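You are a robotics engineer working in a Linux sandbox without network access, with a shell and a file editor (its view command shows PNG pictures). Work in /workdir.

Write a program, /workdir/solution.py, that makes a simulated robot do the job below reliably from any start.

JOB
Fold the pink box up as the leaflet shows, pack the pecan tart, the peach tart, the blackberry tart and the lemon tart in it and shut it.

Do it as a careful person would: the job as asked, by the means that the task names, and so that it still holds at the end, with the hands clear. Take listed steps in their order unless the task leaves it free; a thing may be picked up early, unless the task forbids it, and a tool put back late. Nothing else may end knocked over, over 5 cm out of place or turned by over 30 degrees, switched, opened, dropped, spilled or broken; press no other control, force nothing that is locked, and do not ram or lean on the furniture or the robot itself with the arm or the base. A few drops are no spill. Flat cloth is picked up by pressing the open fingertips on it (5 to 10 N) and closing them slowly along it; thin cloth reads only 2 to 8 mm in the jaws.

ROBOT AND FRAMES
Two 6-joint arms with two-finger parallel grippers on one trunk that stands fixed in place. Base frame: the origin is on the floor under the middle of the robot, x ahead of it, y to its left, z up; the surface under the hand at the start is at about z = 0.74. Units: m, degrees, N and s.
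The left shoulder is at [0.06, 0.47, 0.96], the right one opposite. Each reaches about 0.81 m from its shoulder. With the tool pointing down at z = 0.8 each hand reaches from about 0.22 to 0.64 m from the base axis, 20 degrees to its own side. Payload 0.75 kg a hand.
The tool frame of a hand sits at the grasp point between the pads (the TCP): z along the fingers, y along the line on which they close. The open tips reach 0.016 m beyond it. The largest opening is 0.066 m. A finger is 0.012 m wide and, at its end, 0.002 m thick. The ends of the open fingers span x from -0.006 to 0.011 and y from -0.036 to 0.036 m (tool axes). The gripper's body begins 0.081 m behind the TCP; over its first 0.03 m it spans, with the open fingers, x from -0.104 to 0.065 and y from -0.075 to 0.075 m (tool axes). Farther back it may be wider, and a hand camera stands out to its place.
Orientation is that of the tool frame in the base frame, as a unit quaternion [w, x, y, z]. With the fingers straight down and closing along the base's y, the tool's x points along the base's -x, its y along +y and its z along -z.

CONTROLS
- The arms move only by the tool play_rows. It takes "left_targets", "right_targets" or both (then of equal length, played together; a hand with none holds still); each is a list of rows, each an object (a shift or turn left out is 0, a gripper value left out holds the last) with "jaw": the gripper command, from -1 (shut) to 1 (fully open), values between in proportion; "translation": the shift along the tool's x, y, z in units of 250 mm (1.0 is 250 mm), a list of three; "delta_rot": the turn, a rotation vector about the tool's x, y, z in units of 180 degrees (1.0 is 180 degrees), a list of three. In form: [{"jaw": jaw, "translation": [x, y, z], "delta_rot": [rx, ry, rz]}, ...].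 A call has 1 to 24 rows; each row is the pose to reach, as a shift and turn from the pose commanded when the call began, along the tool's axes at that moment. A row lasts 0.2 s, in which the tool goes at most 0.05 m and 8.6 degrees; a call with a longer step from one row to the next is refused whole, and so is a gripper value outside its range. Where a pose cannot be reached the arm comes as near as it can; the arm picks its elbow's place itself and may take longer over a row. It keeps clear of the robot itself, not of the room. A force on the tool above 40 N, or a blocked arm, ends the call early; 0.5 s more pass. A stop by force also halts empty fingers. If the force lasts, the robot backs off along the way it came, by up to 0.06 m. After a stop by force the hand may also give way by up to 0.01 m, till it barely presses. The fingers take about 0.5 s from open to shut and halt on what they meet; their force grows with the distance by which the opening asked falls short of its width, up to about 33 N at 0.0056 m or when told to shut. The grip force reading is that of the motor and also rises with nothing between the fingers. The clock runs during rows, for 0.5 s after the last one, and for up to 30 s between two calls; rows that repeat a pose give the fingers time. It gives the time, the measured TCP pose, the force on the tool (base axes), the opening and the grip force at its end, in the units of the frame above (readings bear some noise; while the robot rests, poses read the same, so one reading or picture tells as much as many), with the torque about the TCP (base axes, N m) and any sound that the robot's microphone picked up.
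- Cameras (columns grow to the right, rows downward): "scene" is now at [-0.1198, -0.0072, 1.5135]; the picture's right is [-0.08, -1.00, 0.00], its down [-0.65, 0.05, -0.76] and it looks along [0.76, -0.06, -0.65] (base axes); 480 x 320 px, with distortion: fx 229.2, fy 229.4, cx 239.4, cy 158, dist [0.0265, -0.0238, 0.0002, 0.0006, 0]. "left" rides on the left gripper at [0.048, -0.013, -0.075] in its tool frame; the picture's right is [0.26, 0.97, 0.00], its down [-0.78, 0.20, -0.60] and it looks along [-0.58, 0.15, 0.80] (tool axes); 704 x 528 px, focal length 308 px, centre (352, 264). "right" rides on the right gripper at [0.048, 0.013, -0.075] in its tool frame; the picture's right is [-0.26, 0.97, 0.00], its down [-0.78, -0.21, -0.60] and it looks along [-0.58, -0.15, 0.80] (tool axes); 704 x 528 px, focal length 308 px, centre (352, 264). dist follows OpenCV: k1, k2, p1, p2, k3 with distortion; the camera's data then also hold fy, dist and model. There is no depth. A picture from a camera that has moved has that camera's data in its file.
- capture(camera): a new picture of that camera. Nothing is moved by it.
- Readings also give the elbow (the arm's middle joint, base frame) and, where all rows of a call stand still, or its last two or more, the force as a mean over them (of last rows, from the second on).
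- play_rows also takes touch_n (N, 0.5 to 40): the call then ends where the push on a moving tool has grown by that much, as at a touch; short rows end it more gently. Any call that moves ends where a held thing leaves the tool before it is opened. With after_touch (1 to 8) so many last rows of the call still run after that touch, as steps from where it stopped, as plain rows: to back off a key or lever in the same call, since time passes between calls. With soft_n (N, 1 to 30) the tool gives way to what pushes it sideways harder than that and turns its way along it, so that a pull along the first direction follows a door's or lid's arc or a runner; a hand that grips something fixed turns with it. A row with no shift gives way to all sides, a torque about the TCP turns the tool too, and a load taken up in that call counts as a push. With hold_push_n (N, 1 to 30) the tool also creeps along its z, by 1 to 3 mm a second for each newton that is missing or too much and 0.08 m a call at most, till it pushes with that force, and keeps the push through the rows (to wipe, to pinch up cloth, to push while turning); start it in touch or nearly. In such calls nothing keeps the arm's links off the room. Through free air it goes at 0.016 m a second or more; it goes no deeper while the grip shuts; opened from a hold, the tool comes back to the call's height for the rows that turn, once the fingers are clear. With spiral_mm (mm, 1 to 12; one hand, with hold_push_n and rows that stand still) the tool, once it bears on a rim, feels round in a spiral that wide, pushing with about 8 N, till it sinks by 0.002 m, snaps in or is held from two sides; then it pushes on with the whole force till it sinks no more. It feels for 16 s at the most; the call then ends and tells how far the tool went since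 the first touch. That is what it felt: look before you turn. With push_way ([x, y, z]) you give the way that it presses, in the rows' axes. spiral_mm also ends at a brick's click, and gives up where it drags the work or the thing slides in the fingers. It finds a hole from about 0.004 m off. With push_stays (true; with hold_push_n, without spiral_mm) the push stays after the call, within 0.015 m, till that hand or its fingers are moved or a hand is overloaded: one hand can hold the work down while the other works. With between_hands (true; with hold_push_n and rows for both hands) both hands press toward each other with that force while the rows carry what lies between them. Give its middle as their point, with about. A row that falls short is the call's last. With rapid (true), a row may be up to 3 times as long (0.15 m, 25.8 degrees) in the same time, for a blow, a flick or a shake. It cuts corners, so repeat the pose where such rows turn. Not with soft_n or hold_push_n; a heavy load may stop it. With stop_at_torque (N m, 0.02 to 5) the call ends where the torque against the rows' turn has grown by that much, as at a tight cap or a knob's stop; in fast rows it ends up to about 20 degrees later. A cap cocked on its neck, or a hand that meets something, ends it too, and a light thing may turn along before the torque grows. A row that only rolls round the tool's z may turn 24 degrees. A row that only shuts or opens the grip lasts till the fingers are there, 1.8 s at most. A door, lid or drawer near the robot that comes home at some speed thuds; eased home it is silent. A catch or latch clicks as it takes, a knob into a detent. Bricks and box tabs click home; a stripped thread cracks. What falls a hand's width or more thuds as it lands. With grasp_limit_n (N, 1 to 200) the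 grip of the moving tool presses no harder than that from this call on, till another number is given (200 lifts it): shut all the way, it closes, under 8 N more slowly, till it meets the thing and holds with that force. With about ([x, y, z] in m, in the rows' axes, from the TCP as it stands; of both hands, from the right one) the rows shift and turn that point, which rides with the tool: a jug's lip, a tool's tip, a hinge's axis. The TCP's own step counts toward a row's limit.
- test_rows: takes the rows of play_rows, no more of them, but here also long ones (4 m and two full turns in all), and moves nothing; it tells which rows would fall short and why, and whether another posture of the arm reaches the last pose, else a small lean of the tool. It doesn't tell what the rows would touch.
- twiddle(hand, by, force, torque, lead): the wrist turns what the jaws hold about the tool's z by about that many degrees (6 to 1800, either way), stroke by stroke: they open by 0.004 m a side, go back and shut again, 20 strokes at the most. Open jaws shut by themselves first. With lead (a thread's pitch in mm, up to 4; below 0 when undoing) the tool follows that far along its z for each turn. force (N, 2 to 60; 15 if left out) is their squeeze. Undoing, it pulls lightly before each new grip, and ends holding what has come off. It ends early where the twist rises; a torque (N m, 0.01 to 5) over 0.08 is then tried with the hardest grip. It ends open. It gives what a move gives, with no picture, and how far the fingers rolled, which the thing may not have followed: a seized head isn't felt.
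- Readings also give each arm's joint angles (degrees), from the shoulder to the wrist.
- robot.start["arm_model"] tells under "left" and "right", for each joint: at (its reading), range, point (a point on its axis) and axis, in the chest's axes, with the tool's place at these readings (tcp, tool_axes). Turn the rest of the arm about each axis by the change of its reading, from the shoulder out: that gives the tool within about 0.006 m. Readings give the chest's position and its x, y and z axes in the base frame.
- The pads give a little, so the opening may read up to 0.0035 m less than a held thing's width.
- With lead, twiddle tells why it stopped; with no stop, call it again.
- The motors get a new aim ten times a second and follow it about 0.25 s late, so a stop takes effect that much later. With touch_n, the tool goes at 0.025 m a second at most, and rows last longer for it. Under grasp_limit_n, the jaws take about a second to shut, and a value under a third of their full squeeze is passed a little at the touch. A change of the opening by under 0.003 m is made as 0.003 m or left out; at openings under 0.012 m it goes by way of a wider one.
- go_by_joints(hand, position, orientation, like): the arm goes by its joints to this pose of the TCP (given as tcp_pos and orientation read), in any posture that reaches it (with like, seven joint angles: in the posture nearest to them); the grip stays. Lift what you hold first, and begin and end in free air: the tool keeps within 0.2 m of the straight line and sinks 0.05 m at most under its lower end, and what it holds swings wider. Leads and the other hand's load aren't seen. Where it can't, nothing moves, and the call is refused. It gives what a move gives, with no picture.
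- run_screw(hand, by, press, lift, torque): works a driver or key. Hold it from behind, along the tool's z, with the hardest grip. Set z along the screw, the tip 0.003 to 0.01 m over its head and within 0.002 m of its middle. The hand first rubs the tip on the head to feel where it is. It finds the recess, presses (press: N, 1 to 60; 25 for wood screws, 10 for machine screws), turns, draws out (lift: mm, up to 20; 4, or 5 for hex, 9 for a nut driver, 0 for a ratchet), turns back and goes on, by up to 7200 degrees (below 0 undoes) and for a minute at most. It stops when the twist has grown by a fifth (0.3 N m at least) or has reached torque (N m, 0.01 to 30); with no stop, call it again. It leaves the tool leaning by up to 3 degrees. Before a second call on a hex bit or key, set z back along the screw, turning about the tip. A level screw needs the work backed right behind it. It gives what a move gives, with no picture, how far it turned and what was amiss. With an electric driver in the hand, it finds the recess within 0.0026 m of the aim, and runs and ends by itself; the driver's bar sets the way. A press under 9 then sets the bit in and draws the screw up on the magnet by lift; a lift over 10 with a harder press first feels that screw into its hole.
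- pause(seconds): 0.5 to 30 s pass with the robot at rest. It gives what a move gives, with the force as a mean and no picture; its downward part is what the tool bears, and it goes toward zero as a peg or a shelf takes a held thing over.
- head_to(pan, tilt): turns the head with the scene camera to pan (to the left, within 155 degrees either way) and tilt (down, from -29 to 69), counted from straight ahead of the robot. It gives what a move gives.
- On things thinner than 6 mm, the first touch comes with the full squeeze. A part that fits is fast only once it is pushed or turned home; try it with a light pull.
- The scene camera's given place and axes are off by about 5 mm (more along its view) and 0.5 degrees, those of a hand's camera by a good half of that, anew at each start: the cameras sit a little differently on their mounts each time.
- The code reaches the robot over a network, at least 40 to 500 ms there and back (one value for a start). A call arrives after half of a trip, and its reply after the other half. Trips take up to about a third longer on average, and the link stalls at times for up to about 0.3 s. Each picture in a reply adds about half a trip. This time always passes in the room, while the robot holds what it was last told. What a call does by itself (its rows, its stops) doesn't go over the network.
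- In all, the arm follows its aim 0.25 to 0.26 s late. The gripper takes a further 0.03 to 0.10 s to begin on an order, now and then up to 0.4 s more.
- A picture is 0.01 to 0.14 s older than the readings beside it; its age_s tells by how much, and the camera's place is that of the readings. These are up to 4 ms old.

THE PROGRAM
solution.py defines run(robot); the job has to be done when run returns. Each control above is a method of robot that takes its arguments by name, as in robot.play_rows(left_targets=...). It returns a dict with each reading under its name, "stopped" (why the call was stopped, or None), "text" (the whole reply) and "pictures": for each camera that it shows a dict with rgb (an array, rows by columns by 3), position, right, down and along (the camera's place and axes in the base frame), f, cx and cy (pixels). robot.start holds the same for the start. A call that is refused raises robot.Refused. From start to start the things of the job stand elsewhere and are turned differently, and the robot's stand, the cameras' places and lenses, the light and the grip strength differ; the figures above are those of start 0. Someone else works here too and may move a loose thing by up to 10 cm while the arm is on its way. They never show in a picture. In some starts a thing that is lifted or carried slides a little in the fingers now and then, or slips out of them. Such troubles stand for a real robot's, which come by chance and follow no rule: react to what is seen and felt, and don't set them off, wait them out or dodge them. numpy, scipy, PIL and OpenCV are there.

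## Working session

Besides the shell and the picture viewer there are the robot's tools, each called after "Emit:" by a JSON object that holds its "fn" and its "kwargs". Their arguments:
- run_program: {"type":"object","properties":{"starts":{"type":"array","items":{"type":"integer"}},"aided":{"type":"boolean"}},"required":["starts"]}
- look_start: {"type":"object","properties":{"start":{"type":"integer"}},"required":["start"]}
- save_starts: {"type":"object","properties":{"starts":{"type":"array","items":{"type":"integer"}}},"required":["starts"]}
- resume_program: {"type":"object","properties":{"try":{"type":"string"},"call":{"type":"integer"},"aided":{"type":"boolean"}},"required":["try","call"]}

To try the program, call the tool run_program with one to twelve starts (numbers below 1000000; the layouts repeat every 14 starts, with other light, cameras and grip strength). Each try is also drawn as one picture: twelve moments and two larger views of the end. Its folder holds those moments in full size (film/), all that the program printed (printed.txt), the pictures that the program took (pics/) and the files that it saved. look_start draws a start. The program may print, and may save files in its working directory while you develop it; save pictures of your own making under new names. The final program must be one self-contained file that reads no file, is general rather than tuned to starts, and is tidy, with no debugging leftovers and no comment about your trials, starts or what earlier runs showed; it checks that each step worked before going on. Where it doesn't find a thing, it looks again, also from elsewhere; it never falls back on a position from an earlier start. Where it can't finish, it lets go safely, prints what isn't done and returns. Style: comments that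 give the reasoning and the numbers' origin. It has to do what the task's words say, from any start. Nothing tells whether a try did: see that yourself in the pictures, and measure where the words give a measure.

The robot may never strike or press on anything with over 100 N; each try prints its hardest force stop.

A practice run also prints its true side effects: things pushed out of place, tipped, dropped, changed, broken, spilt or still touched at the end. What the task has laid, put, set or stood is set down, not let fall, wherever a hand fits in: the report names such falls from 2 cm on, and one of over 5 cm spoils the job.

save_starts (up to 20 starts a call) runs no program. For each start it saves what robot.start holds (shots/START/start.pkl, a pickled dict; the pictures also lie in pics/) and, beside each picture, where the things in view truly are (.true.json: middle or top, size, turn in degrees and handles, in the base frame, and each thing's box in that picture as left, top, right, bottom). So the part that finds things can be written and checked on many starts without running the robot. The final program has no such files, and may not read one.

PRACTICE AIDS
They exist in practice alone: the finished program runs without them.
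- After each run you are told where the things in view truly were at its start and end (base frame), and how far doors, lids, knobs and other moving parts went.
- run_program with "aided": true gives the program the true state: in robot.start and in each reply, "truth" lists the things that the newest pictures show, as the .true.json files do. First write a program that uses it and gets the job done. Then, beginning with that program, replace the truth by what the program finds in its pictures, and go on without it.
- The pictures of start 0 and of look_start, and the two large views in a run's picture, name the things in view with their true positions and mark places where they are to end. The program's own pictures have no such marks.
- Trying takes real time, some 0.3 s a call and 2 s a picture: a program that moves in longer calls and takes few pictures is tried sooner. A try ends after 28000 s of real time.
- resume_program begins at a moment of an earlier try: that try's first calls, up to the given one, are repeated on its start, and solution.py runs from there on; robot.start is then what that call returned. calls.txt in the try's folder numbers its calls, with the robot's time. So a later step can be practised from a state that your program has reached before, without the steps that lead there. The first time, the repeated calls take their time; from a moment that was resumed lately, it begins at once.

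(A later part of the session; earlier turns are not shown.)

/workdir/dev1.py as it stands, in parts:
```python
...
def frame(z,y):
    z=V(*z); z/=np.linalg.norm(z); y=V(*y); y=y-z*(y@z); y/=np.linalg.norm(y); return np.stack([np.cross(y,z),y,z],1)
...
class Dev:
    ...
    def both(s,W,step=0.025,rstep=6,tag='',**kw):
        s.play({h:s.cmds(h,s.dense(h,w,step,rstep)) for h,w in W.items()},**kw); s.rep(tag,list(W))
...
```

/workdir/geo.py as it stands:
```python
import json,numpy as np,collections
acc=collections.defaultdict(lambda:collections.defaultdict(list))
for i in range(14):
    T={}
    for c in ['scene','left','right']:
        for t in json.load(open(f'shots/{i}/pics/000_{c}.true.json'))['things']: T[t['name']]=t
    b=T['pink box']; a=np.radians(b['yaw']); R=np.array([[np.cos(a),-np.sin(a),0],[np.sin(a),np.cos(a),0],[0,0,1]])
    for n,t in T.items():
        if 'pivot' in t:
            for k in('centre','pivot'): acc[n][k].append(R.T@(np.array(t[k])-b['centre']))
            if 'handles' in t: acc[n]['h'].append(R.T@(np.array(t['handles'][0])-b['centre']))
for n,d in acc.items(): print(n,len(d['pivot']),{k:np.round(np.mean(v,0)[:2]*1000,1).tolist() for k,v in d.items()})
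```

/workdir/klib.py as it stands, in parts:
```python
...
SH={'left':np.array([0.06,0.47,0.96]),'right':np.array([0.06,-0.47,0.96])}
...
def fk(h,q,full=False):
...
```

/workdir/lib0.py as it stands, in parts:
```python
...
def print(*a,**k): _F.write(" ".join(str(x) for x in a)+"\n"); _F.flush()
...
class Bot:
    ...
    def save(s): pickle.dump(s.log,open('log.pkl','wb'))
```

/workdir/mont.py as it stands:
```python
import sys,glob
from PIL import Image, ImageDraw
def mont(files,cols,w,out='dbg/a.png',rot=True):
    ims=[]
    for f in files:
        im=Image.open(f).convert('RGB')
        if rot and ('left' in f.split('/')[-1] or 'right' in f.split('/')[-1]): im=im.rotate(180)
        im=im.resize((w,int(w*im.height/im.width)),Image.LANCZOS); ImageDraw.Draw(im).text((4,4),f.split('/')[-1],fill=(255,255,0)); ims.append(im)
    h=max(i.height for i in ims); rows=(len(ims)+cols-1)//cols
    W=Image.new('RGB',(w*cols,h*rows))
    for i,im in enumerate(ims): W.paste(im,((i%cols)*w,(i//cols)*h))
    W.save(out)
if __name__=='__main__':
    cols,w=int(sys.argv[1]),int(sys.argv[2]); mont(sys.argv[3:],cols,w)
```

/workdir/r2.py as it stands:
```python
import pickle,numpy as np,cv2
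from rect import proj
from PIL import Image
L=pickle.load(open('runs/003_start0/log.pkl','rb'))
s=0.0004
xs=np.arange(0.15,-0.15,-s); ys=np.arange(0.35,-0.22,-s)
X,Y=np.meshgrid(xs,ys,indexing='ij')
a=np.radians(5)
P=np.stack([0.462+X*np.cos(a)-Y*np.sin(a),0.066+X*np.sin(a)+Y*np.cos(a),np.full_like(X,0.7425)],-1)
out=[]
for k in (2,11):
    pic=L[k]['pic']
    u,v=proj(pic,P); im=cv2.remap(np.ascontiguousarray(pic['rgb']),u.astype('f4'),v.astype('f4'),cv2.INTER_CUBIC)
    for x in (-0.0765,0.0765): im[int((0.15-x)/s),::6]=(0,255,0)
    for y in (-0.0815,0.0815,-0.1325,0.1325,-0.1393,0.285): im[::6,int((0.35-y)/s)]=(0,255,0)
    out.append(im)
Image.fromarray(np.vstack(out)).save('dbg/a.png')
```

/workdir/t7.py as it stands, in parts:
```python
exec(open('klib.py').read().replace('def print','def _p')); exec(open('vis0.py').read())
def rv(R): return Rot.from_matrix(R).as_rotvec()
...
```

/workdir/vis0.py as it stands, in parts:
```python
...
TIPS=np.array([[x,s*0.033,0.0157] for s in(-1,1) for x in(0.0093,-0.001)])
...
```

```bash
cd /workdir; cat > t8.py <<'EOF'
exec(open('klib.py').read().replace('def print','def _p'))
from scipy.optimize import least_squares
def rv(R): return Rot.from_matrix(R).as_rotvec()
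def rm(v): return Rot.from_rotvec(v).as_matrix()
out=pickle.load(open('cal.pkl','rb'))
def grav(h,q):
    p,R,J,e,w=fk(h,q,True); S=SH[h]; g=np.array([0,0,-9.81])
    ms=[(0.8,(S+e)/2+0*e,2),(0.75,(e+w)/2,4),(0.9,w+R[:,2]*0.09,6)]
    pt=[S,S,e,w,w,w]; tau=np.zeros(6)
    for m,c,n in ms:
        for j in range(n if n<6 else 6):
            if n==4 and j==3: continue
            tau[j]+=J[3:,j]@np.cross(c-pt[j],m*g)
    return tau
for st,(L,mnt) in out.items():
  for h in('left','right'):
    E=[e for e in L if e['h']==h and e['n']>120]; C,c=mnt[h]
    if len(E)<5: continue
    for mode in('const','off','off+sag','off+sag+mnt'):
        def f(x,full=False):
            r=[]
            for e in E:
                if mode=='const': p=e['pr']+x[:3]; R=rm(x[3:6])@e['Rr']
                else:
                    dq=x[:6]+(grav(h,e['q'])*np.r_[0,x[6:9][[0,1]],0,x[8],0] if 'sag' in mode else 0); p,R=fk(h,e['q']+dq)
                    p0,R0=fk(h,e['q']); p=p-p0+e['pr']
                if 'mnt' in mode: p=p+R@x[9:12]; R=R@rm(x[12:15])
                cen=np.array([0.45,0.06,0]); Z=rm([0,0,x[17]]); p=cen+Z@(p-cen)+[x[15],x[16],0]; R=Z@R
                r.append(np.r_[(p-e['pt'])*1000,np.degrees(rv(R@e['Rt'].T))*3])
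            r=np.array(r)
            if full: return r
            return np.r_[r.ravel(),x[:6]/0.05,x[6:9]/0.02,x[9:12]/0.002,x[12:15]/0.01,x[15:17]/0.0005,x[17]/0.005]
        x=least_squares(f,np.zeros(18),x_scale=0.01,loss='soft_l1').x; r=f(x,True)
        print(st,h[0],len(E),'%-12s'%mode,'rms',np.round(r.std(0)/[1,1,1,3,3,3],2),'q',np.round(np.degrees(x[:6]),2),'sag',np.round(np.degrees(x[6:9]),2),'m',np.round(x[9:12]*1000,1),np.round(np.degrees(x[12:15]),2))
EOF
python3 t8.py
```

```text
0 l 24 const        rms [0.84 1.12 0.89 0.38 0.3  0.23] q [-0.08 -0.14  0.03 -0.7  -0.46  0.14] sag [0. 0. 0.] m [-0. -0.  0.] [ 0. -0.  0.]
0 l 24 off          rms [0.76 0.91 0.95 0.33 0.27 0.16] q [ 0.28 -0.19  0.2   0.09 -0.75  0.41] sag [ 0.  0. -0.] m [-0.  0. -0.] [ 0. -0. -0.]
0 l 24 off+sag      rms [0.73 0.79 0.78 0.33 0.27 0.19] q [ 0.26  0.24 -1.88  0.13 -0.94  0.38] sag [-0.07  0.68 -0.64] m [ 0.  0. -0.] [ 0. -0.  0.]
0 l 24 off+sag+mnt  rms [0.63 0.68 0.76 0.18 0.18 0.17] q [ 0.24  0.2  -2.12  0.17 -0.85  0.31] sag [-0.08  0.74 -0.47] m [-0.7 -0.1  0.9] [-0.17  0.32 -0.01]
0 r 12 const        rms [0.7  1.01 0.87 0.81 0.77 0.3 ] q [-0.02 -0.01 -0.12 -0.74 -0.23  3.78] sag [-0.  0. -0.] m [-0.  0.  0.] [ 0.  0. -0.]
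0 r 12 off          rms [0.58 0.94 0.96 0.37 0.21 0.15] q [-0.03  0.48 -0.59  0.1   0.72 -4.  ] sag [-0.  0. -0.] m [-0. -0. -0.] [-0.  0.  0.]
0 r 12 off+sag      rms [0.56 0.94 0.68 0.37 0.21 0.14] q [-0.04  2.16 -0.12  0.11  0.67 -4.06] sag [-0.18 -0.13  0.68] m [-0.  0.  0.] [0. 0. 0.]
0 r 12 off+sag+mnt  rms [0.37 0.5  0.79 0.21 0.16 0.16] q [-0.01  1.37  0.05  0.13  0.47 -3.99] sag [-0.12 -0.09  0.39] m [-0.9 -0.   0.9] [ 0.3   0.15 -0.09]
10 l 24 const        rms [1.46 1.82 1.19 0.7  0.75 0.39] q [-0.07 -0.1  -0.01 -1.78  0.04 -1.3 ] sag [-0.  0.  0.] m [-0.  0. -0.] [ 0.  0. -0.]
10 l 24 off          rms [0.67 1.01 0.51 0.25 0.23 0.17] q [-0.18 -0.33  0.55  1.41 -1.13 -2.3 ] sag [ 0. -0.  0.] m [-0. -0. -0.] [0. 0. 0.]
10 l 24 off+sag      rms [0.69 0.93 0.56 0.24 0.22 0.18] q [-0.2  -0.33 -0.07  1.41 -1.15 -2.33] sag [-0.01  0.21  0.08] m [-0.  0.  0.] [-0. -0.  0.]
10 l 24 off+sag+mnt  rms [0.59 0.72 0.58 0.18 0.18 0.14] q [-0.23 -0.45 -0.22  1.46 -1.05 -2.28] sag [-0.    0.24 -0.05] m [-0.7 -0.1  1.1] [-0.21 -0.13  0.07]
10 r 12 const        rms [1.43 1.6  1.81 0.8  1.05 0.4 ] q [ 0.05 -0.   -0.2  -1.83 -1.68  3.66] sag [-0.  0. -0.] m [ 0. -0. -0.] [ 0. -0. -0.]
10 r 12 off          rms [0.5  1.7  0.94 0.47 0.37 0.28] q [ 0.33  0.48 -0.32 -1.73  0.46 -3.72] sag [-0.  0.  0.] m [-0.  0. -0.] [-0. -0. -0.]
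10 r 12 off+sag      rms [0.48 1.72 0.93 0.44 0.37 0.29] q [ 0.35  0.57  0.84 -1.78  0.46 -3.65] sag [-0.   -0.34  0.5 ] m [ 0. -0.  0.] [ 0.  0. -0.]
10 r 12 off+sag+mnt  rms [0.21 1.43 1.   0.5  0.18 0.23] q [ 0.35  0.29  1.08 -1.82  0.72 -3.55] sag [ 0.02 -0.41  0.28] m [-0.7 -0.1  1.1] [-0.15 -0.35 -0.09]
8 l 24 const        rms [2.37 2.75 3.04 1.43 1.66 0.9 ] q [-0.   -0.15 -0.07  2.49 -2.07  2.88] sag [ 0.  0. -0.] m [0. 0. 0.] [0. 0. 0.]
8 l 24 off          rms [0.76 0.71 0.67 0.2  0.27 0.14] q [ 1.33  0.46 -0.46 -3.64  0.23  5.14] sag [-0. -0.  0.] m [-0. -0.  0.] [-0.  0. -0.]
8 l 24 off+sag      rms [0.8  0.72 0.53 0.2  0.27 0.14] q [ 1.34  0.95 -1.24 -3.64  0.23  5.14] sag [-0.06  0.21 -0.05] m [ 0.  0. -0.] [-0. -0. -0.]
8 l 24 off+sag+mnt  rms [0.65 0.55 0.53 0.18 0.21 0.13] q [ 1.34  0.98 -1.31 -3.62  0.29  5.03] sag [-0.06  0.21 -0.18] m [-0.7 -0.1  0.1] [-0.21  0.01 -0.1 ]
8 r 12 const        rms [0.52 0.87 1.15 0.28 0.34 0.28] q [-0.    0.11 -0.06  0.28 -0.51  1.39] sag [-0.  0. -0.] m [-0. -0. -0.] [-0. -0. -0.]
8 r 12 off          rms [0.59 0.8  1.02 0.22 0.19 0.13] q [ 0.16 -0.06  0.36 -0.09 -0.86 -1.31] sag [-0.  0. -0.] m [ 0.  0. -0.] [ 0. -0.  0.]
8 r 12 off+sag      rms [0.6  0.78 0.78 0.23 0.2  0.13] q [ 0.15  1.25  1.18 -0.08 -0.86 -1.34] sag [-0.14 -0.23  0.25] m [-0.  0. -0.] [ 0.  0. -0.]
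8 r 12 off+sag+mnt  rms [0.36 0.49 0.8  0.19 0.2  0.13] q [ 0.15  0.77  1.23 -0.03 -0.93 -1.47] sag [-0.12 -0.18  0.2 ] m [-0.9 -0.3  1.1] [ 0.13  0.12 -0.05]
```

```bash
cd /workdir
ls runs/020_start3 runs/019_start3; python3 mont.py 2 704 runs/020_start3/s0*.png; python3 -c "
from PIL import Image; print(Image.open('/workdir/dbg/a.png').size)"
```

```text
runs/019_start3:
calls.txt
film
film.png
id.txt
log.txt
pics
printed.txt
s01_calib_left.png
s02_calib_left.png
s03_top_left.png
s04_end_left.png
s05_top_left.png
s06_end_left.png
s07_top_left.png
s08_end_left.png
s09_top_left.png
s10_end_left.png
s11_top_left.png
s12_end_left.png
s13_top_left.png
s14_end_left.png
s15_top_left.png
s16_end_left.png
solution.py

runs/020_start3:
calls.txt
film
film.png
id.txt
log.txt
pics
printed.txt
s01__left.png
s02_push_left.png
s03_end_scene.png
solution.py
(1408, 1056)
```

View /workdir/dbg/a.png

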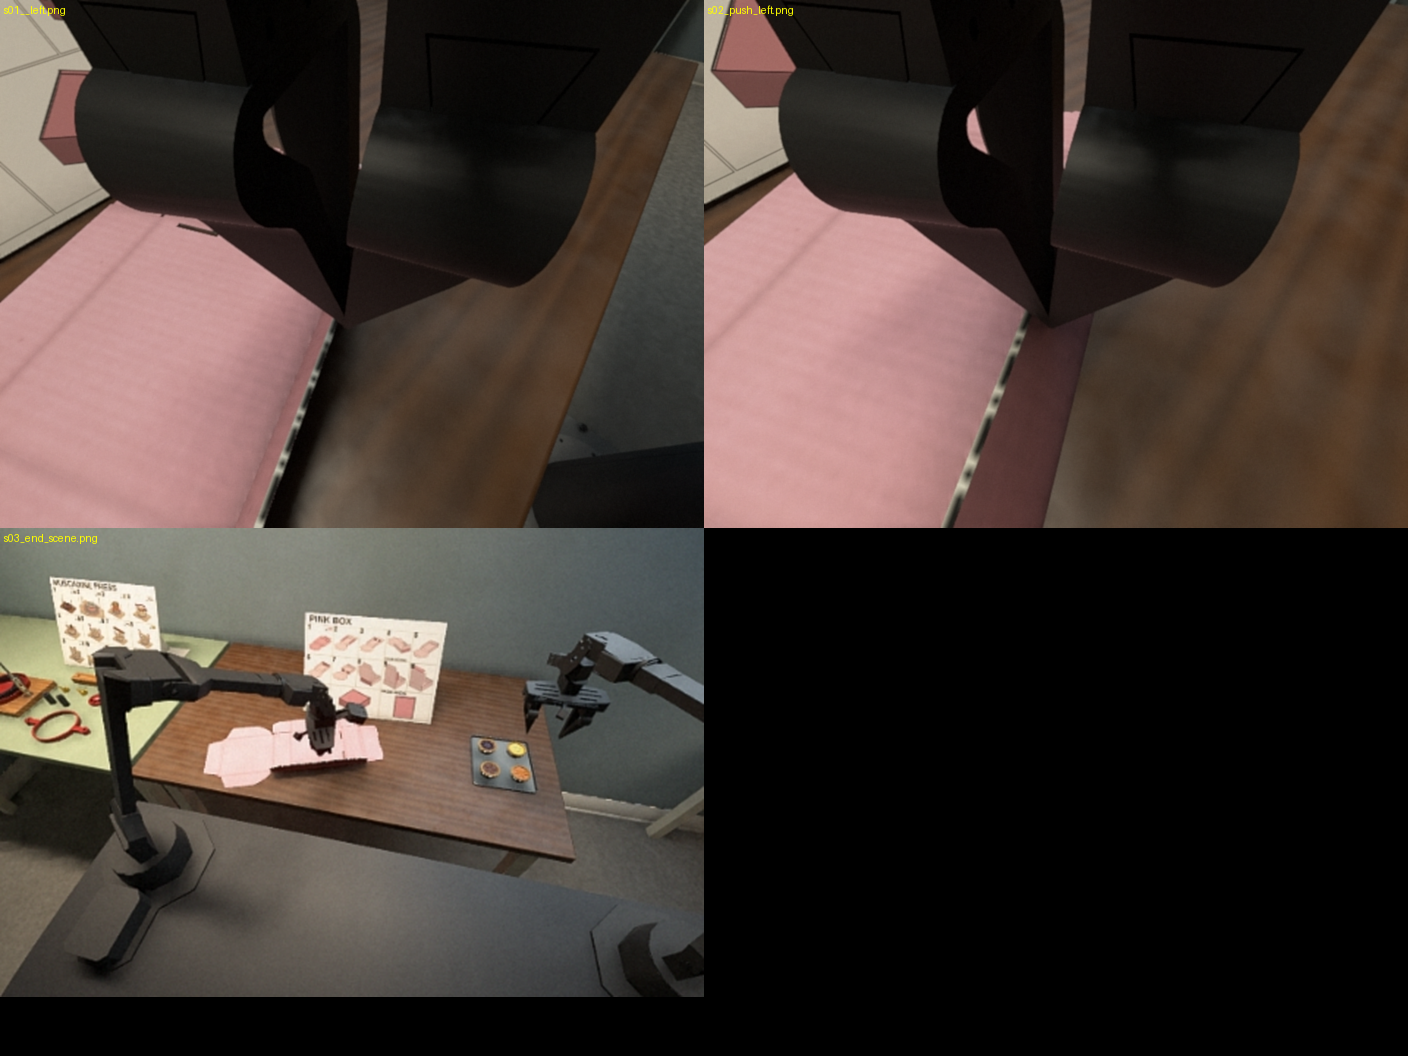

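```bash
cd /workdir; python3 - <<'EOF'
import json,glob
for s in range(14):
    T={}
    for f in glob.glob('shots/%d/pics/*.true.json'%s):
        d=json.load(open(f)); d=d if isinstance(d,list) else d.get('things',d)
        for t in d: T[t['name']]=t
    l=T['leaflet']; b=T['small baking sheet']
    print(s,T['pink box']['centre'][:2],T['pink box']['yaw'],'| L',l['centre'],l['size'],l['yaw'],l.get('tilt'),'| S',b['centre'][:2],b['yaw'])
print(sorted(T)); print(T['pink box lid']); print(T['lemon tart'])
EOF
cat runs/020_start3/calls.txt | tail -5 | cut -c1-200; cat e5.py | head -20
```

```text
77 101.3 s play_rows
78 101.5 s capture
79 103.0 s play_rows
80 104.4 s play_rows
81 104.6 s capture
def run(robot):
    d=Dev(robot); d.bp=V(0,0,0); d.bR=np.eye(3)
    L=d.A['left']; 
    # right camera looks along +y at the left hand
    Rr=frame([0.15,0.7,-0.6],[-1,0,0])
    C,c=d.mount['right']
    # choose the hand pose so that the camera looks level along (0.3,1,0)
    al=V(0.35,1,-0.0); al/=np.linalg.norm(al); dn=V(0,0,1.); Cw=np.stack([np.cross(dn,al),dn,al],1); Rr=Cw@C.T
    if Rr[2,2]>0: dn=-dn; Cw=np.stack([np.cross(dn,al),dn,al],1); Rr=Cw@C.T
    cam=V(0.30,-0.10,0.93)
    d.jump('left',cam+al*0.22+[0,0,-0.03],frame([0,0,-1],al))
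    d.jump('right',cam-Rr@c+Rr@d.A['right'].off(),Rr)
    az=np.degrees(np.arctan2(al[1],al[0]))
    for roll in(0,-90,-180):
        for jaw in(1,-1):
            R=Rz(roll)@frame([0,0,-1],-al); 
            if jaw==1: d.jump('left',cam+al*0.22+[0,0,-0.03],R)
            p=d.des('left')[0]; d.move('left',(p,R,jaw),(p,R,jaw),(p,R,jaw),tag='x'); d.snap('right','r%d_j%d'%(roll,jaw))
    pickle.dump((d.log,d.mount),open('log.pkl','wb'))Traceback (most recent call last):
  File "<stdin>", line 7, in <module>
KeyError: 'leaflet'
```

```bash
cd /workdir; python3 mont.py 4 400 $(for i in 1 2 3 7 9 10 12 13; do ls shots/$i/pics/*scene.png; done)
```

```text
(no output)
```

View /workdir/dbg/a.png

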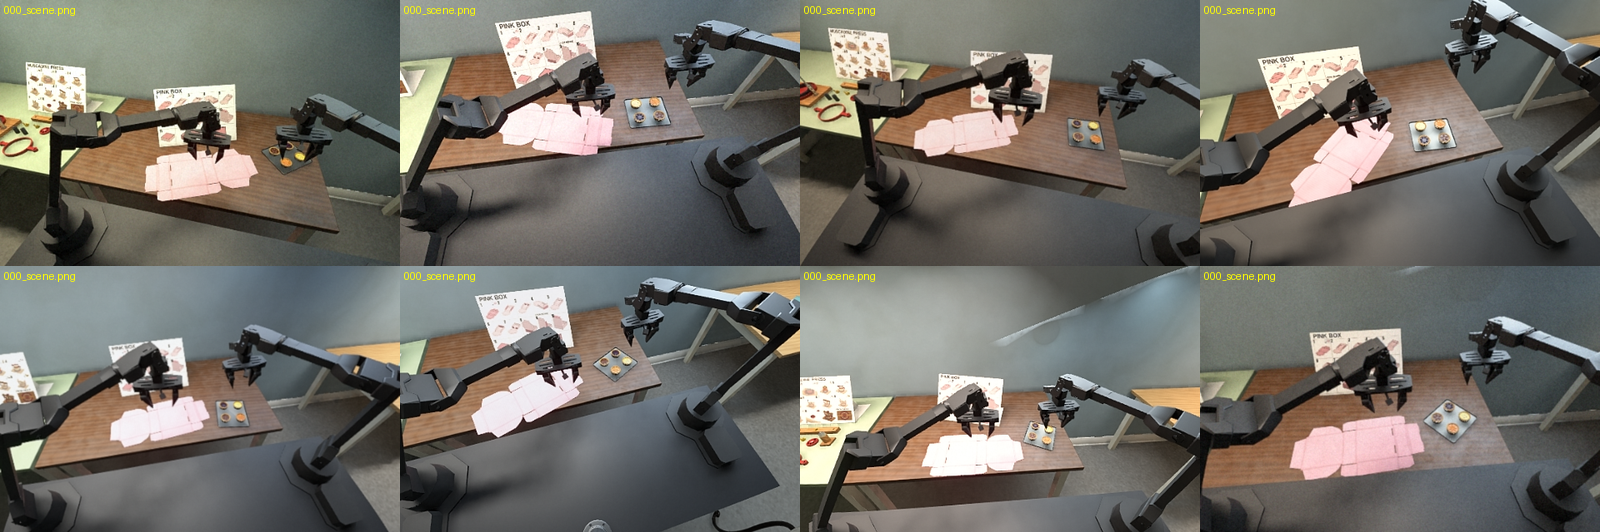

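```bash
mkdir -p /workdir/old && cd /workdir && mv e[0-9].py t[0-9].py r2.py geo.py old/ && cat > p1_core.py <<'EOF'
import cv2
import numpy as np
from scipy.ndimage import map_coordinates
from scipy.optimize import least_squares
from scipy.spatial.transform import Rotation

MM = 0.001
TABLE = 0.74
X, Y, Z = np.eye(3)


class Trouble(Exception):
    """A step did not come off; the caller looks again and retries or gives up."""


# ---------------------------------------------------------------- geometry

def vec(*values):
    return np.array(values, float)


def unit(v):
    return v / np.linalg.norm(v)


def sin(degrees):
    return np.sin(np.radians(degrees))


def cos(degrees):
    return np.cos(np.radians(degrees))


def rot(rotvec):
    return cv2.Rodrigues(np.array(rotvec, float))[0]


def turn(axis, degrees):
    return rot(axis * np.radians(degrees))


def rotvec(R):
    return Rotation.from_matrix(R).as_rotvec()


def wrap(degrees):
    return (degrees + 180) % 360 - 180


def hand_axes(fingers, closing):
    """Tool orientation from the way the fingers point and the line on which they close."""
    z = unit(fingers)
    y = unit(closing - z * (closing @ z))
    return np.stack([np.cross(y, z), y, z], 1)


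# ---------------------------------------------------------------- the arm

# Link lengths are those of robot.start["arm_model"].
UPPER_ARM = vec(0.06, 0, 0.3)
FOREARM = 0.3
WRIST_TO_TCP = 0.1997
JOINTS = [0, 1, 3, 4, 5, 6]                    # the third of the seven readings is a dummy
Q_LOW = np.radians([-175, -104, 2, -175, -105, -175])
Q_HIGH = np.radians([175, 70, 178, 175, 126, 175])
# The joints are springs with dry friction: each stops short of its command by BAND
# and hangs by SAG. STIFFNESS (N m/rad) turns a wanted push into an overshoot of the command.
BAND = np.radians([0.0, 0.85, 0.3, 0.3, 0.35, 0.3])
SAG = np.radians([0, -1.0, -0.45, 0, 0, 0])
STIFFNESS = vec(66, 280, 280, 20, 60, 20)
OPENING = 0.066
TIP = vec(0.0034, 0, 0.0167)                   # midway between the fingertips, from the TCP
TIP_HALF = 0.005                               # half the width of a fingertip


def hand_points(width):
    """Corner points of the hand, from the tip: fingers first, then rail, cameras and wrist."""
    half = width / 2
    fingers = [(x * (TIP_HALF + 0.3 * h), y * (half + t), -h)
               for h in (0, 0.02, 0.045, 0.07) for t in (0.07 * h, 0.002 + 0.36 * h)
               for x in (-1, 1) for y in (-1, 1)]
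    blocks = [((-28, 22), 75, (-98, -132)), ((-107, -63), 22, (-112, -172)),
              ((42, 62), 24, (-87, -107)), ((-35, 35), 40, (-150, -240))]
    body = [(x * MM, s * y * MM, z * MM) for xs, y, zs in blocks for x in xs for s in (-1, 0, 1) for z in zs]
    return np.array(fingers), np.array(body)


HAND_BODY = hand_points(OPENING)[1]


def _about_y(a):
    return np.array([[np.cos(a), 0, np.sin(a)], [0, 1, 0], [-np.sin(a), 0, np.cos(a)]])


def _about_z(a):
    return np.array([[np.cos(a), -np.sin(a), 0], [np.sin(a), np.cos(a), 0], [0, 0, 1]])


class Arm:
    """Kinematics of one arm and what it was last told. Poses are those of the fingertips."""

    def __init__(self, name):
        self.name = name
        self.sign = -1.0 if name == "left" else 1.0
        self.shoulder = vec(0.06, -0.47 * self.sign, 0.96)
        self.zero = np.zeros(6)                # true joint angles less their readings
        self.lead = np.array([SAG - BAND, SAG + BAND])   # command less outcome, going down and up
        self.way = np.zeros(6)                 # -1 or 1: the way each joint last went
        self.q = None                          # true joint angles aimed at
        self.sent = None                       # TCP pose last commanded
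        self.width = OPENING
        self.push = np.zeros(3)

    def chain(self, q):
        """Tip position, orientation, and each joint's axis and a point on it."""
        waist = _about_z(self.sign * q[0])
        upper = waist @ _about_y(q[1])
        fore = upper @ _about_y(q[2])
        rolled = fore @ _about_z(self.sign * q[3])
        R = rolled @ _about_y(q[4]) @ _about_z(self.sign * q[5])
        elbow = self.shoulder + upper @ UPPER_ARM
        wrist = elbow + fore[:, 2] * FOREARM
        axes = [self.sign * Z, waist[:, 1], waist[:, 1], self.sign * fore[:, 2], rolled[:, 1],
                self.sign * R[:, 2]]
        points = [self.shoulder, self.shoulder, elbow, wrist, wrist, wrist]
        return wrist + R @ (TIP + WRIST_TO_TCP * Z), R, np.array(axes), np.array(points)

    def fk(self, q):
        return self.chain(q)[:2]

    def place_wrist(self, wrist):
        """The first three joint angles, elbow up; None when out of reach."""
        w = wrist - self.shoulder
        upper = np.linalg.norm(UPPER_ARM)
        c = (w @ w - upper ** 2 - FOREARM ** 2) / (2 * upper * FOREARM)
        if c > 0.9999:
            return None
        bend, crook = np.arccos(c), np.arctan2(UPPER_ARM[0], UPPER_ARM[2])
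        pitch = (np.arctan2(np.hypot(w[0], w[1]), w[2]) - crook
                 - np.arctan2(FOREARM * np.sin(bend), upper + FOREARM * np.cos(bend)))
        return vec(self.sign * np.arctan2(w[1], w[0]), pitch, bend + crook)

    def ik(self, p, R):
        """Joint angles with the wrist bent downward; None when out of reach."""
        q = self.place_wrist(p - R @ (TIP + WRIST_TO_TCP * Z))
        if q is None:
            return None
        M = (_about_z(self.sign * q[0]) @ _about_y(q[1] + q[2])).T @ R
        return np.r_[q, self.sign * np.arctan2(M[1, 2], M[0, 2]), np.arccos(np.clip(M[2, 2], -1, 1)),
                     self.sign * np.arctan2(M[2, 1], -M[2, 0])]

    def pose(self):
        return self.fk(self.q)

    def command(self, q, push):
        """The TCP pose to ask for so that the arm comes to rest at q, pushing with push."""
        self.way = np.clip(self.way + (q - self.q) / np.radians(0.1), -1, 1)
        self.q, self.push = q, push
        p, _, axes, points = self.chain(q)
        torque = np.cross(axes, p - points) @ push
        lead = self.lead.mean(0) + self.way * (self.lead[1] - self.lead[0]) / 2
        p, R = self.fk(q - self.zero + lead + torque / STIFFNESS)
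        return p - R @ TIP, R

    def outline(self, q):
        """Points that stand for the hand and the forearm in checks of clearance."""
        p, R, _, points = self.chain(q)
        return np.vstack([p + HAND_BODY @ R.T, p, p - 0.05 * R[:, 2], np.linspace(points[2], points[3], 5)])


class Way:
    """A waypoint: tip position, orientation, jaw opening and push; None keeps the last value."""

    def __init__(self, p=None, R=None, width=None, push=None):
        self.p, self.R, self.width, self.push = p, R, width, push


class Rig:
    """Moves the arms. All poses are true ones in the base frame."""

    def __init__(self, robot):
        self.robot = robot
        self.reply = robot.start
        self.left, self.right = self.arms = Arm("left"), Arm("right")
        self.far_limit = lambda points: 0.60 - points[:, 0]
        for arm in self.arms:
            self.resync(arm)

    def read_tcp(self, arm):
        w, x, y, z = self.reply[arm.name + "_orientation"]
        return np.array(self.reply[arm.name + "_tcp_pos"]), Rotation.from_quat([x, y, z, w]).as_matrix()

    def read_joints(self, arm):
        """From the pose, which is given more finely than the joint angles are."""
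        p, R = self.read_tcp(arm)
        q = arm.ik(p + R @ TIP, R)
        return np.radians(self.reply[arm.name + "_joint angles"])[JOINTS] if q is None else q

    def where(self, arm):
        return arm.fk(self.read_joints(arm) + arm.zero)

    def gap(self, arm):
        return self.reply[arm.name + "_width"]

    def resync(self, arm):
        """After a stop the robot takes the measured pose as the commanded one."""
        arm.q = self.read_joints(arm) + arm.zero
        arm.sent = self.read_tcp(arm)
        arm.push = np.zeros(3)

    def anchor(self, arm):
        """Rows are relative, so fix the commanded pose by an absolute move where the arm stands."""
        p, R = arm.command(arm.q, np.zeros(3))
        x, y, z, w = Rotation.from_matrix(R).as_quat()
        like = np.insert(np.degrees(arm.q - arm.zero), 2, 0)
        self.reply = self.robot.go_by_joints(hand=arm.name, position=list(p), orientation=[w, x, y, z],
                                             like=list(like))
        arm.sent = p, R

    # -- planning

    def margin(self, arm, poses, other=None):
        """The least room that the poses leave, in degrees at the joints and in mm round the hand."""
        worst, last = np.inf, None
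        for p, R in poses:
            q = arm.ik(p, R)
            if q is None or (last is not None and abs(q - last)[[3, 5]].max() > 2.5):
                return -np.inf
            last = q
            read = q - arm.zero
            points = arm.outline(q)
            # The robot's own plate ends at x = 0.18 and its top is at z = 0.83.
            plate = np.maximum(points[:, 0] - 0.19, points[:, 2] - 0.86)
            room = min(plate.min(), self.far_limit(points).min(), points[:len(HAND_BODY), 2].min() - TABLE)
            if other is not None:
                room = min(room, np.linalg.norm(points[:, None] - other[None], axis=2).min() - 0.05)
            # A shoulder degree is worth about three of the others; a wrist under 15 degrees is near singular.
            worst = min(worst, room / MM, np.degrees(min((read - Q_LOW).min(), 3 * (Q_HIGH - read)[1],
                                                         (Q_HIGH - read).min(), read[4] - 0.2, read[2] - 0.45)))
        return worst

    def choose(self, options, other=None, enough=12):
        """Of (cost, arm, poses, result) options the cheapest with room enough, else the roomiest."""
        best, best_score = None, -np.inf
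        for cost, arm, poses, result in sorted(options, key=lambda option: option[0]):
            if enough - cost <= best_score:
                break
            room = self.margin(arm, poses, other)
            if room > 0 and min(room, enough) - cost > best_score:
                best, best_score = result, min(room, enough) - cost
        if best is None:
            raise Trouble("no way to reach the work")
        return best

    # -- moving

    def steps(self, arm, ways, step, turn_step):
        """The waypoints cut into rows of (joint angles, opening, push)."""
        p0, R0 = arm.pose()
        width0, push0, rows = arm.width, arm.push, []
        for way in ways:
            p, R, width, push = (old if new is None else new for old, new in
                                 zip((p0, R0, width0, push0), (way.p, way.R, way.width, way.push)))
            spin = rotvec(R0.T @ R)
            count = 1 + int(max(np.linalg.norm(p - p0) / step, np.degrees(np.linalg.norm(spin)) / turn_step,
                                np.linalg.norm(push - push0) / 6) - 1e-6)
            for f in np.arange(1, count + 1) / count:
                q = arm.ik(p0 + f * (p - p0), R0 @ rot(f * spin))
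                if q is None:
                    raise Trouble("a move leads out of reach")
                rows.append((q, width0 + f * (width - width0) if width * width0 else width,
                             push0 + f * (push - push0)))
            p0, R0, width0, push0 = p, R, width, push
        return rows

    def play(self, plans, **options):
        """Plays rows of (joint angles, opening, push) for one arm or both."""
        count = max(len(rows) for rows in plans.values())
        tracks = {}
        for arm, rows in plans.items():
            tracks[arm] = [(*arm.command(q, push), width)
                           for q, width, push in rows + rows[-1:] * (count - len(rows))]
            arm.width = rows[-1][1]
        for first in range(0, count, 24):
            targets = {}
            for arm, track in tracks.items():
                p0, R0 = arm.sent
                part = track[first:first + 24]
                targets[arm.name + "_targets"] = [
                    {"translation": list(R0.T @ (p - p0) / 0.25), "delta_rot": list(rotvec(R0.T @ R) / np.pi),
                     "jaw": float(2 * width / OPENING - 1)} for p, R, width in part]
                arm.sent = part[-1][:2]
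            self.reply = self.robot.play_rows(**targets, **options)
            if self.reply["stopped"]:
                for arm in plans:
                    self.resync(arm)
                raise Trouble("the arm was stopped: %s" % self.reply["stopped"])

    def move(self, arm, *ways, step=0.02, turn_step=5, **options):
        self.play({arm: self.steps(arm, ways, step, turn_step)}, **options)

    def learn(self, arm, before):
        """After a free move, what a joint falls short by goes into its lead for that direction."""
        miss = np.clip(arm.q - arm.zero - self.read_joints(arm), -0.01, 0.01)
        for j in np.flatnonzero((abs(arm.q - before) > 0.01) & (np.sign(arm.q - before) == arm.way)):
            arm.lead[int(arm.way[j] > 0), j] += 0.6 * miss[j]

    def glide(self, arm, *ways, **options):
        """A move through free air."""
        rows = self.steps(arm, ways, options.pop("step", 0.025), 5)
        before = rows[-3][0] if len(rows) > 2 else arm.q
        self.play({arm: rows}, **options)
        self.learn(arm, before)

    def travel(self, arm, p, R, width=None, height=0.075):
        """To a pose in free air, with the wrist on a line and no part of the hand under height."""
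        goal = arm.ik(p, R)
        if goal is None:
            raise Trouble("a pose is out of reach")
        ends = [arm.chain(q)[3][3] for q in (arm.q, goal)]
        lowest = [arm.outline(q)[:, 2].min() for q in (arm.q, goal)]
        path = []
        for f in np.linspace(0, 1, 121):
            wrist = ends[0] + f * (ends[1] - ends[0])
            hand = arm.q[3:] + f * (goal[3:] - arm.q[3:])
            q = np.r_[arm.place_wrist(wrist), hand]
            floor = min(TABLE + height, lowest[0] + f, lowest[1] + 1 - f)
            raised = arm.place_wrist(wrist + max(0, floor - arm.outline(q)[:, 2].min()) * Z)
            path.append(q if raised is None else np.r_[raised, hand])
        poses = [arm.fk(q) for q in path]
        length = np.r_[0, np.cumsum([max(np.linalg.norm(b[0] - a[0]) / 0.03,
                                         np.linalg.norm(rotvec(a[1].T @ b[1])) / 0.095, 1e-6)
                                     for a, b in zip(poses, poses[1:])])]
        marks = np.linspace(0, length[-1], int(length[-1]) + 2)[1:]
        path = np.array(path)
        width = arm.width if width is None else width
        self.play({arm: [(vec(*(np.interp(m, length, column) for column in path.T)), width, np.zeros(3))
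                         for m in marks]})

    def settle(self, arm, tolerance=0.0012):
        """Works off what friction has left of the last move."""
        for _ in range(2):
            if np.linalg.norm(self.where(arm)[0] - arm.pose()[0]) < tolerance:
                return
            miss = np.clip(arm.q - arm.zero - self.read_joints(arm), -0.015, 0.015)
            for j in np.flatnonzero(abs(miss) > np.radians(0.1)):
                side = int(miss[j] > 0)
                if arm.way[j] == np.sign(miss[j]) or not BAND[j]:
                    arm.lead[side, j] += 0.8 * miss[j]
                arm.way[j] = np.sign(miss[j])
            self.move(arm, Way(), Way())

    def park(self, arm):
        """High over its own side of the table, out of the other arm's and the scene camera's way."""
        p = vec(0.33, -0.44 * arm.sign, 0.98)
        if np.linalg.norm(arm.pose()[0] - p) > 0.01:
            self.travel(arm, p, hand_axes(-Z, Y), OPENING, height=0.12)
EOF
cat > p3_box.py <<'EOF'


# ---------------------------------------------------------------- the box

CARD = 0.003
WALL = 0.0512                                  # from a wall's crease to its top edge
# The blank, in mm, as measured from above. The origin is the middle of the floor and y runs
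# toward the lid. Each panel: parent, and its outline, which starts with the crease and runs
# counterclockwise. A name that ends in "+" has a mirror image at negative x.
_BLANK = {
    "floor": (None, [(-76.5, -81.5), (76.5, -81.5), (76.5, 81.5), (-76.5, 81.5)]),
    "side+": ("floor", [(76.5, 78.3), (76.5, -78.3), (127.7, -78.3), (127.7, 78.3)]),
    "front ear+": ("side+", [(125.8, -78.3), (80, -78.3), (80, -136.7), (116, -136.7), (125.8, -118)]),
    "back ear+": ("side+", [(79.7, 78.3), (125.8, 78.3), (125.8, 116), (116, 135.4), (79.7, 135.4)]),
    "front wall": ("floor", [(78, -81.5), (-78, -81.5), (-78, -132.5), (78, -132.5)]),
    "wall top": ("front wall", [(74.5, -132.5), (-74.5, -132.5), (-74.5, -139.3), (74.5, -139.3)]),
    "inner wall": ("wall top", [(74, -139.3), (-74, -139.3), (-74, -187), (-59.5, -187), (-59, -189.7),
                                (-26.5, -189.7), (-26, -187), (26, -187), (26.5, -189.7), (59, -189.7),
                                (59.5, -187), (74, -187)]),
    "back wall": ("floor", [(-76.5, 81.5), (76.5, 81.5), (76.5, 132.5), (-76.5, 132.5)]),
    "lid": ("back wall", [(-72, 132.5), (72, 132.5), (72, 138), (72, 277.5), (72, 285), (-72, 285),
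                          (-72, 277.5), (-72, 138)]),
    "wing+": ("lid", [(71.5, 277.5), (71.5, 138), (80, 140.5), (88, 145), (97, 155), (107, 170),
                      (114.5, 185.5), (114.5, 262)]),
    "flap": ("lid", [(-66, 285), (66, 285), (53.5, 327), (-53.5, 327)]),
}
PANELS = {}
for _name, (_parent, _outline) in _BLANK.items():
    _outline = np.array(_outline) * MM
    PANELS[_name] = _parent, _outline
    if _name.endswith("+"):
        PANELS[_name.replace("+", "-")] = (_parent.replace("+", "-"),
                                           np.roll(_outline[::-1], 2, axis=0) * [-1, 1])
CREASES = [name for name in PANELS if name != "floor"]


class Box:
    """Where the box stands and how far each crease is folded, in degrees."""

    def __init__(self, x, y, yaw):
        self.x, self.y, self.yaw = x, y, yaw
        self.angle = dict.fromkeys(CREASES, 0.0)

    def copy(self, **changes):
        twin = Box(self.x, self.y, self.yaw)
        twin.angle = dict(self.angle)
        twin.__dict__.update(changes)
        return twin

    def folded(self, angles):
        return self.copy(angle={**self.angle, **angles})

    @property
    def axes(self):
        return turn(Z, self.yaw)

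    def point(self, x, y, z):
        """A point given from the middle of the floor, with z from the table."""
        return vec(self.x, self.y, TABLE) + self.axes @ vec(x, y, z)

    def frames(self):
        """For each panel (R, t), which take the flat blank's mid-plane to the base frame."""
        frames = {"floor": (self.axes, self.point(0, 0, CARD / 2))}
        for name in CREASES:
            parent, outline = PANELS[name]
            R, t = frames[parent]
            a, b = np.c_[outline[:2], [0, 0]]
            fold = turn(unit(b - a), self.angle[name])
            frames[name] = R @ fold, t + R @ (a - fold @ a)
        return frames

    def crease(self, name):
        """The crease's middle, and the ways outward, along it and inward-up, with the flap unfolded."""
        parent, outline = PANELS[name]
        R, t = self.frames()[parent]
        a, b = np.c_[outline[:2], [0, 0]]
        along = unit(b - a)
        return t + R @ (a + b) / 2, R @ np.cross(Z, along), R @ along, R[:, 2]


def reach_of(name):
    """How far a flap stands out from its crease."""
    outline = PANELS[name][1]
    along = unit(outline[1] - outline[0])
    return ((outline - outline[0]) @ [-along[1], along[0]]).max()
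EOF
python3 - <<'EOF'
exec(open('/workdir/p1_core.py').read()+open('/workdir/p3_box.py').read())
b=Box(0,0,0)
for n in CREASES: 
    m,u,v,w=b.crease(n); print(n,np.round((m-b.point(0,0,0))*1000,1),u.round(),v.round(),round(reach_of(n)*1000,1))
b=b.folded({n:90 for n in CREASES}); F=b.frames()
for n in CREASES:
    R,t=F[n]; P=np.c_[PANELS[n][1],np.zeros(len(PANELS[n][1]))]@R.T+t-b.point(0,0,0); print(n,(P.min(0)*1000).round(1),(P.max(0)*1000).round(1))
EOF
```

```text
side+ [76.5  0.   1.5] [1. 0. 0.] [ 0. -1.  0.] 51.2
side- [-76.5   0.    1.5] [-1.  0.  0.] [0. 1. 0.] 51.2
front ear+ [102.9 -78.3   1.5] [ 0. -1.  0.] [-1.  0.  0.] 58.4
front ear- [-102.9  -78.3    1.5] [ 0. -1.  0.] [-1.  0.  0.] 58.4
back ear+ [102.8  78.3   1.5] [0. 1. 0.] [1. 0. 0.] 57.1
back ear- [-102.8   78.3    1.5] [0. 1. 0.] [1. 0. 0.] 57.1
front wall [  0.  -81.5   1.5] [ 0. -1.  0.] [-1.  0.  0.] 51.0
wall top [   0.  -132.5    1.5] [ 0. -1.  0.] [-1.  0.  0.] 6.8
inner wall [   0.  -139.3    1.5] [ 0. -1.  0.] [-1.  0.  0.] 50.4
back wall [ 0.  81.5  1.5] [0. 1. 0.] [1. 0. 0.] 51.0
lid [  0.  132.5   1.5] [0. 1. 0.] [1. 0. 0.] 152.5
wing+ [ 71.5 207.8   1.5] [1. 0. 0.] [ 0. -1.  0.] 43.0
wing- [-71.5 207.8   1.5] [-1.  0.  0.] [0. 1. 0.] 43.0
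flap [  0.  285.    1.5] [0. 1. 0.] [1. 0. 0.] 42.0
side+ [ 76.5 -78.3   1.5] [76.5 78.3 52.7]
side- [-76.5 -78.3   1.5] [-76.5  78.3  52.7]
front ear+ [ 18.1 -78.3   5. ] [ 76.5 -78.3  50.8]
front ear- [-76.5 -78.3   5. ] [-18.1 -78.3  50.8]
back ear+ [19.4 78.3  4.7] [76.5 78.3 50.8]
back ear- [-76.5  78.3   4.7] [-19.4  78.3  50.8]
front wall [-78.  -81.5   1.5] [ 78.  -81.5  52.5]
wall top [-74.5 -81.5  52.5] [ 74.5 -74.7  52.5]
inner wall [-74.  -74.7   2.1] [ 74.  -74.7  52.5]
back wall [-76.5  81.5   1.5] [76.5 81.5 52.5]
lid [-72.  -71.   52.5] [72.  81.5 52.5]
wing+ [ 71.5 -63.5   9.5] [71.5 76.  52.5]
wing- [-71.5 -63.5   9.5] [-71.5  76.   52.5]
flap [-66.  -71.   10.5] [ 66.  -71.   52.5]
```

```bash
cd /workdir; cat > t1.py <<'EOF'
import pickle,numpy as np,cv2
from PIL import Image
ims=[]
for s in (0,1,2,5,7,9,12,13):
    d=pickle.load(open('shots/%d/start.pkl'%s,'rb')); im=d['pictures']['left']['rgb'][::-1,::-1].astype('f4')
    b=cv2.GaussianBlur(im,(0,0),0.8); L=np.log(b+12); P=(L[...,0]+L[...,2])/2-L[...,1]
    v=np.clip(128+P*500,0,255); ims.append(np.vstack([im,np.dstack([v]*3)]))
W=np.vstack([np.hstack(ims[:4]),np.hstack(ims[4:])]).astype('u1'); Image.fromarray(W).resize((1600,1200),Image.LANCZOS).save('dbg/a.png')
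EOF
python3 t1.py
```

```text
(no output)
```

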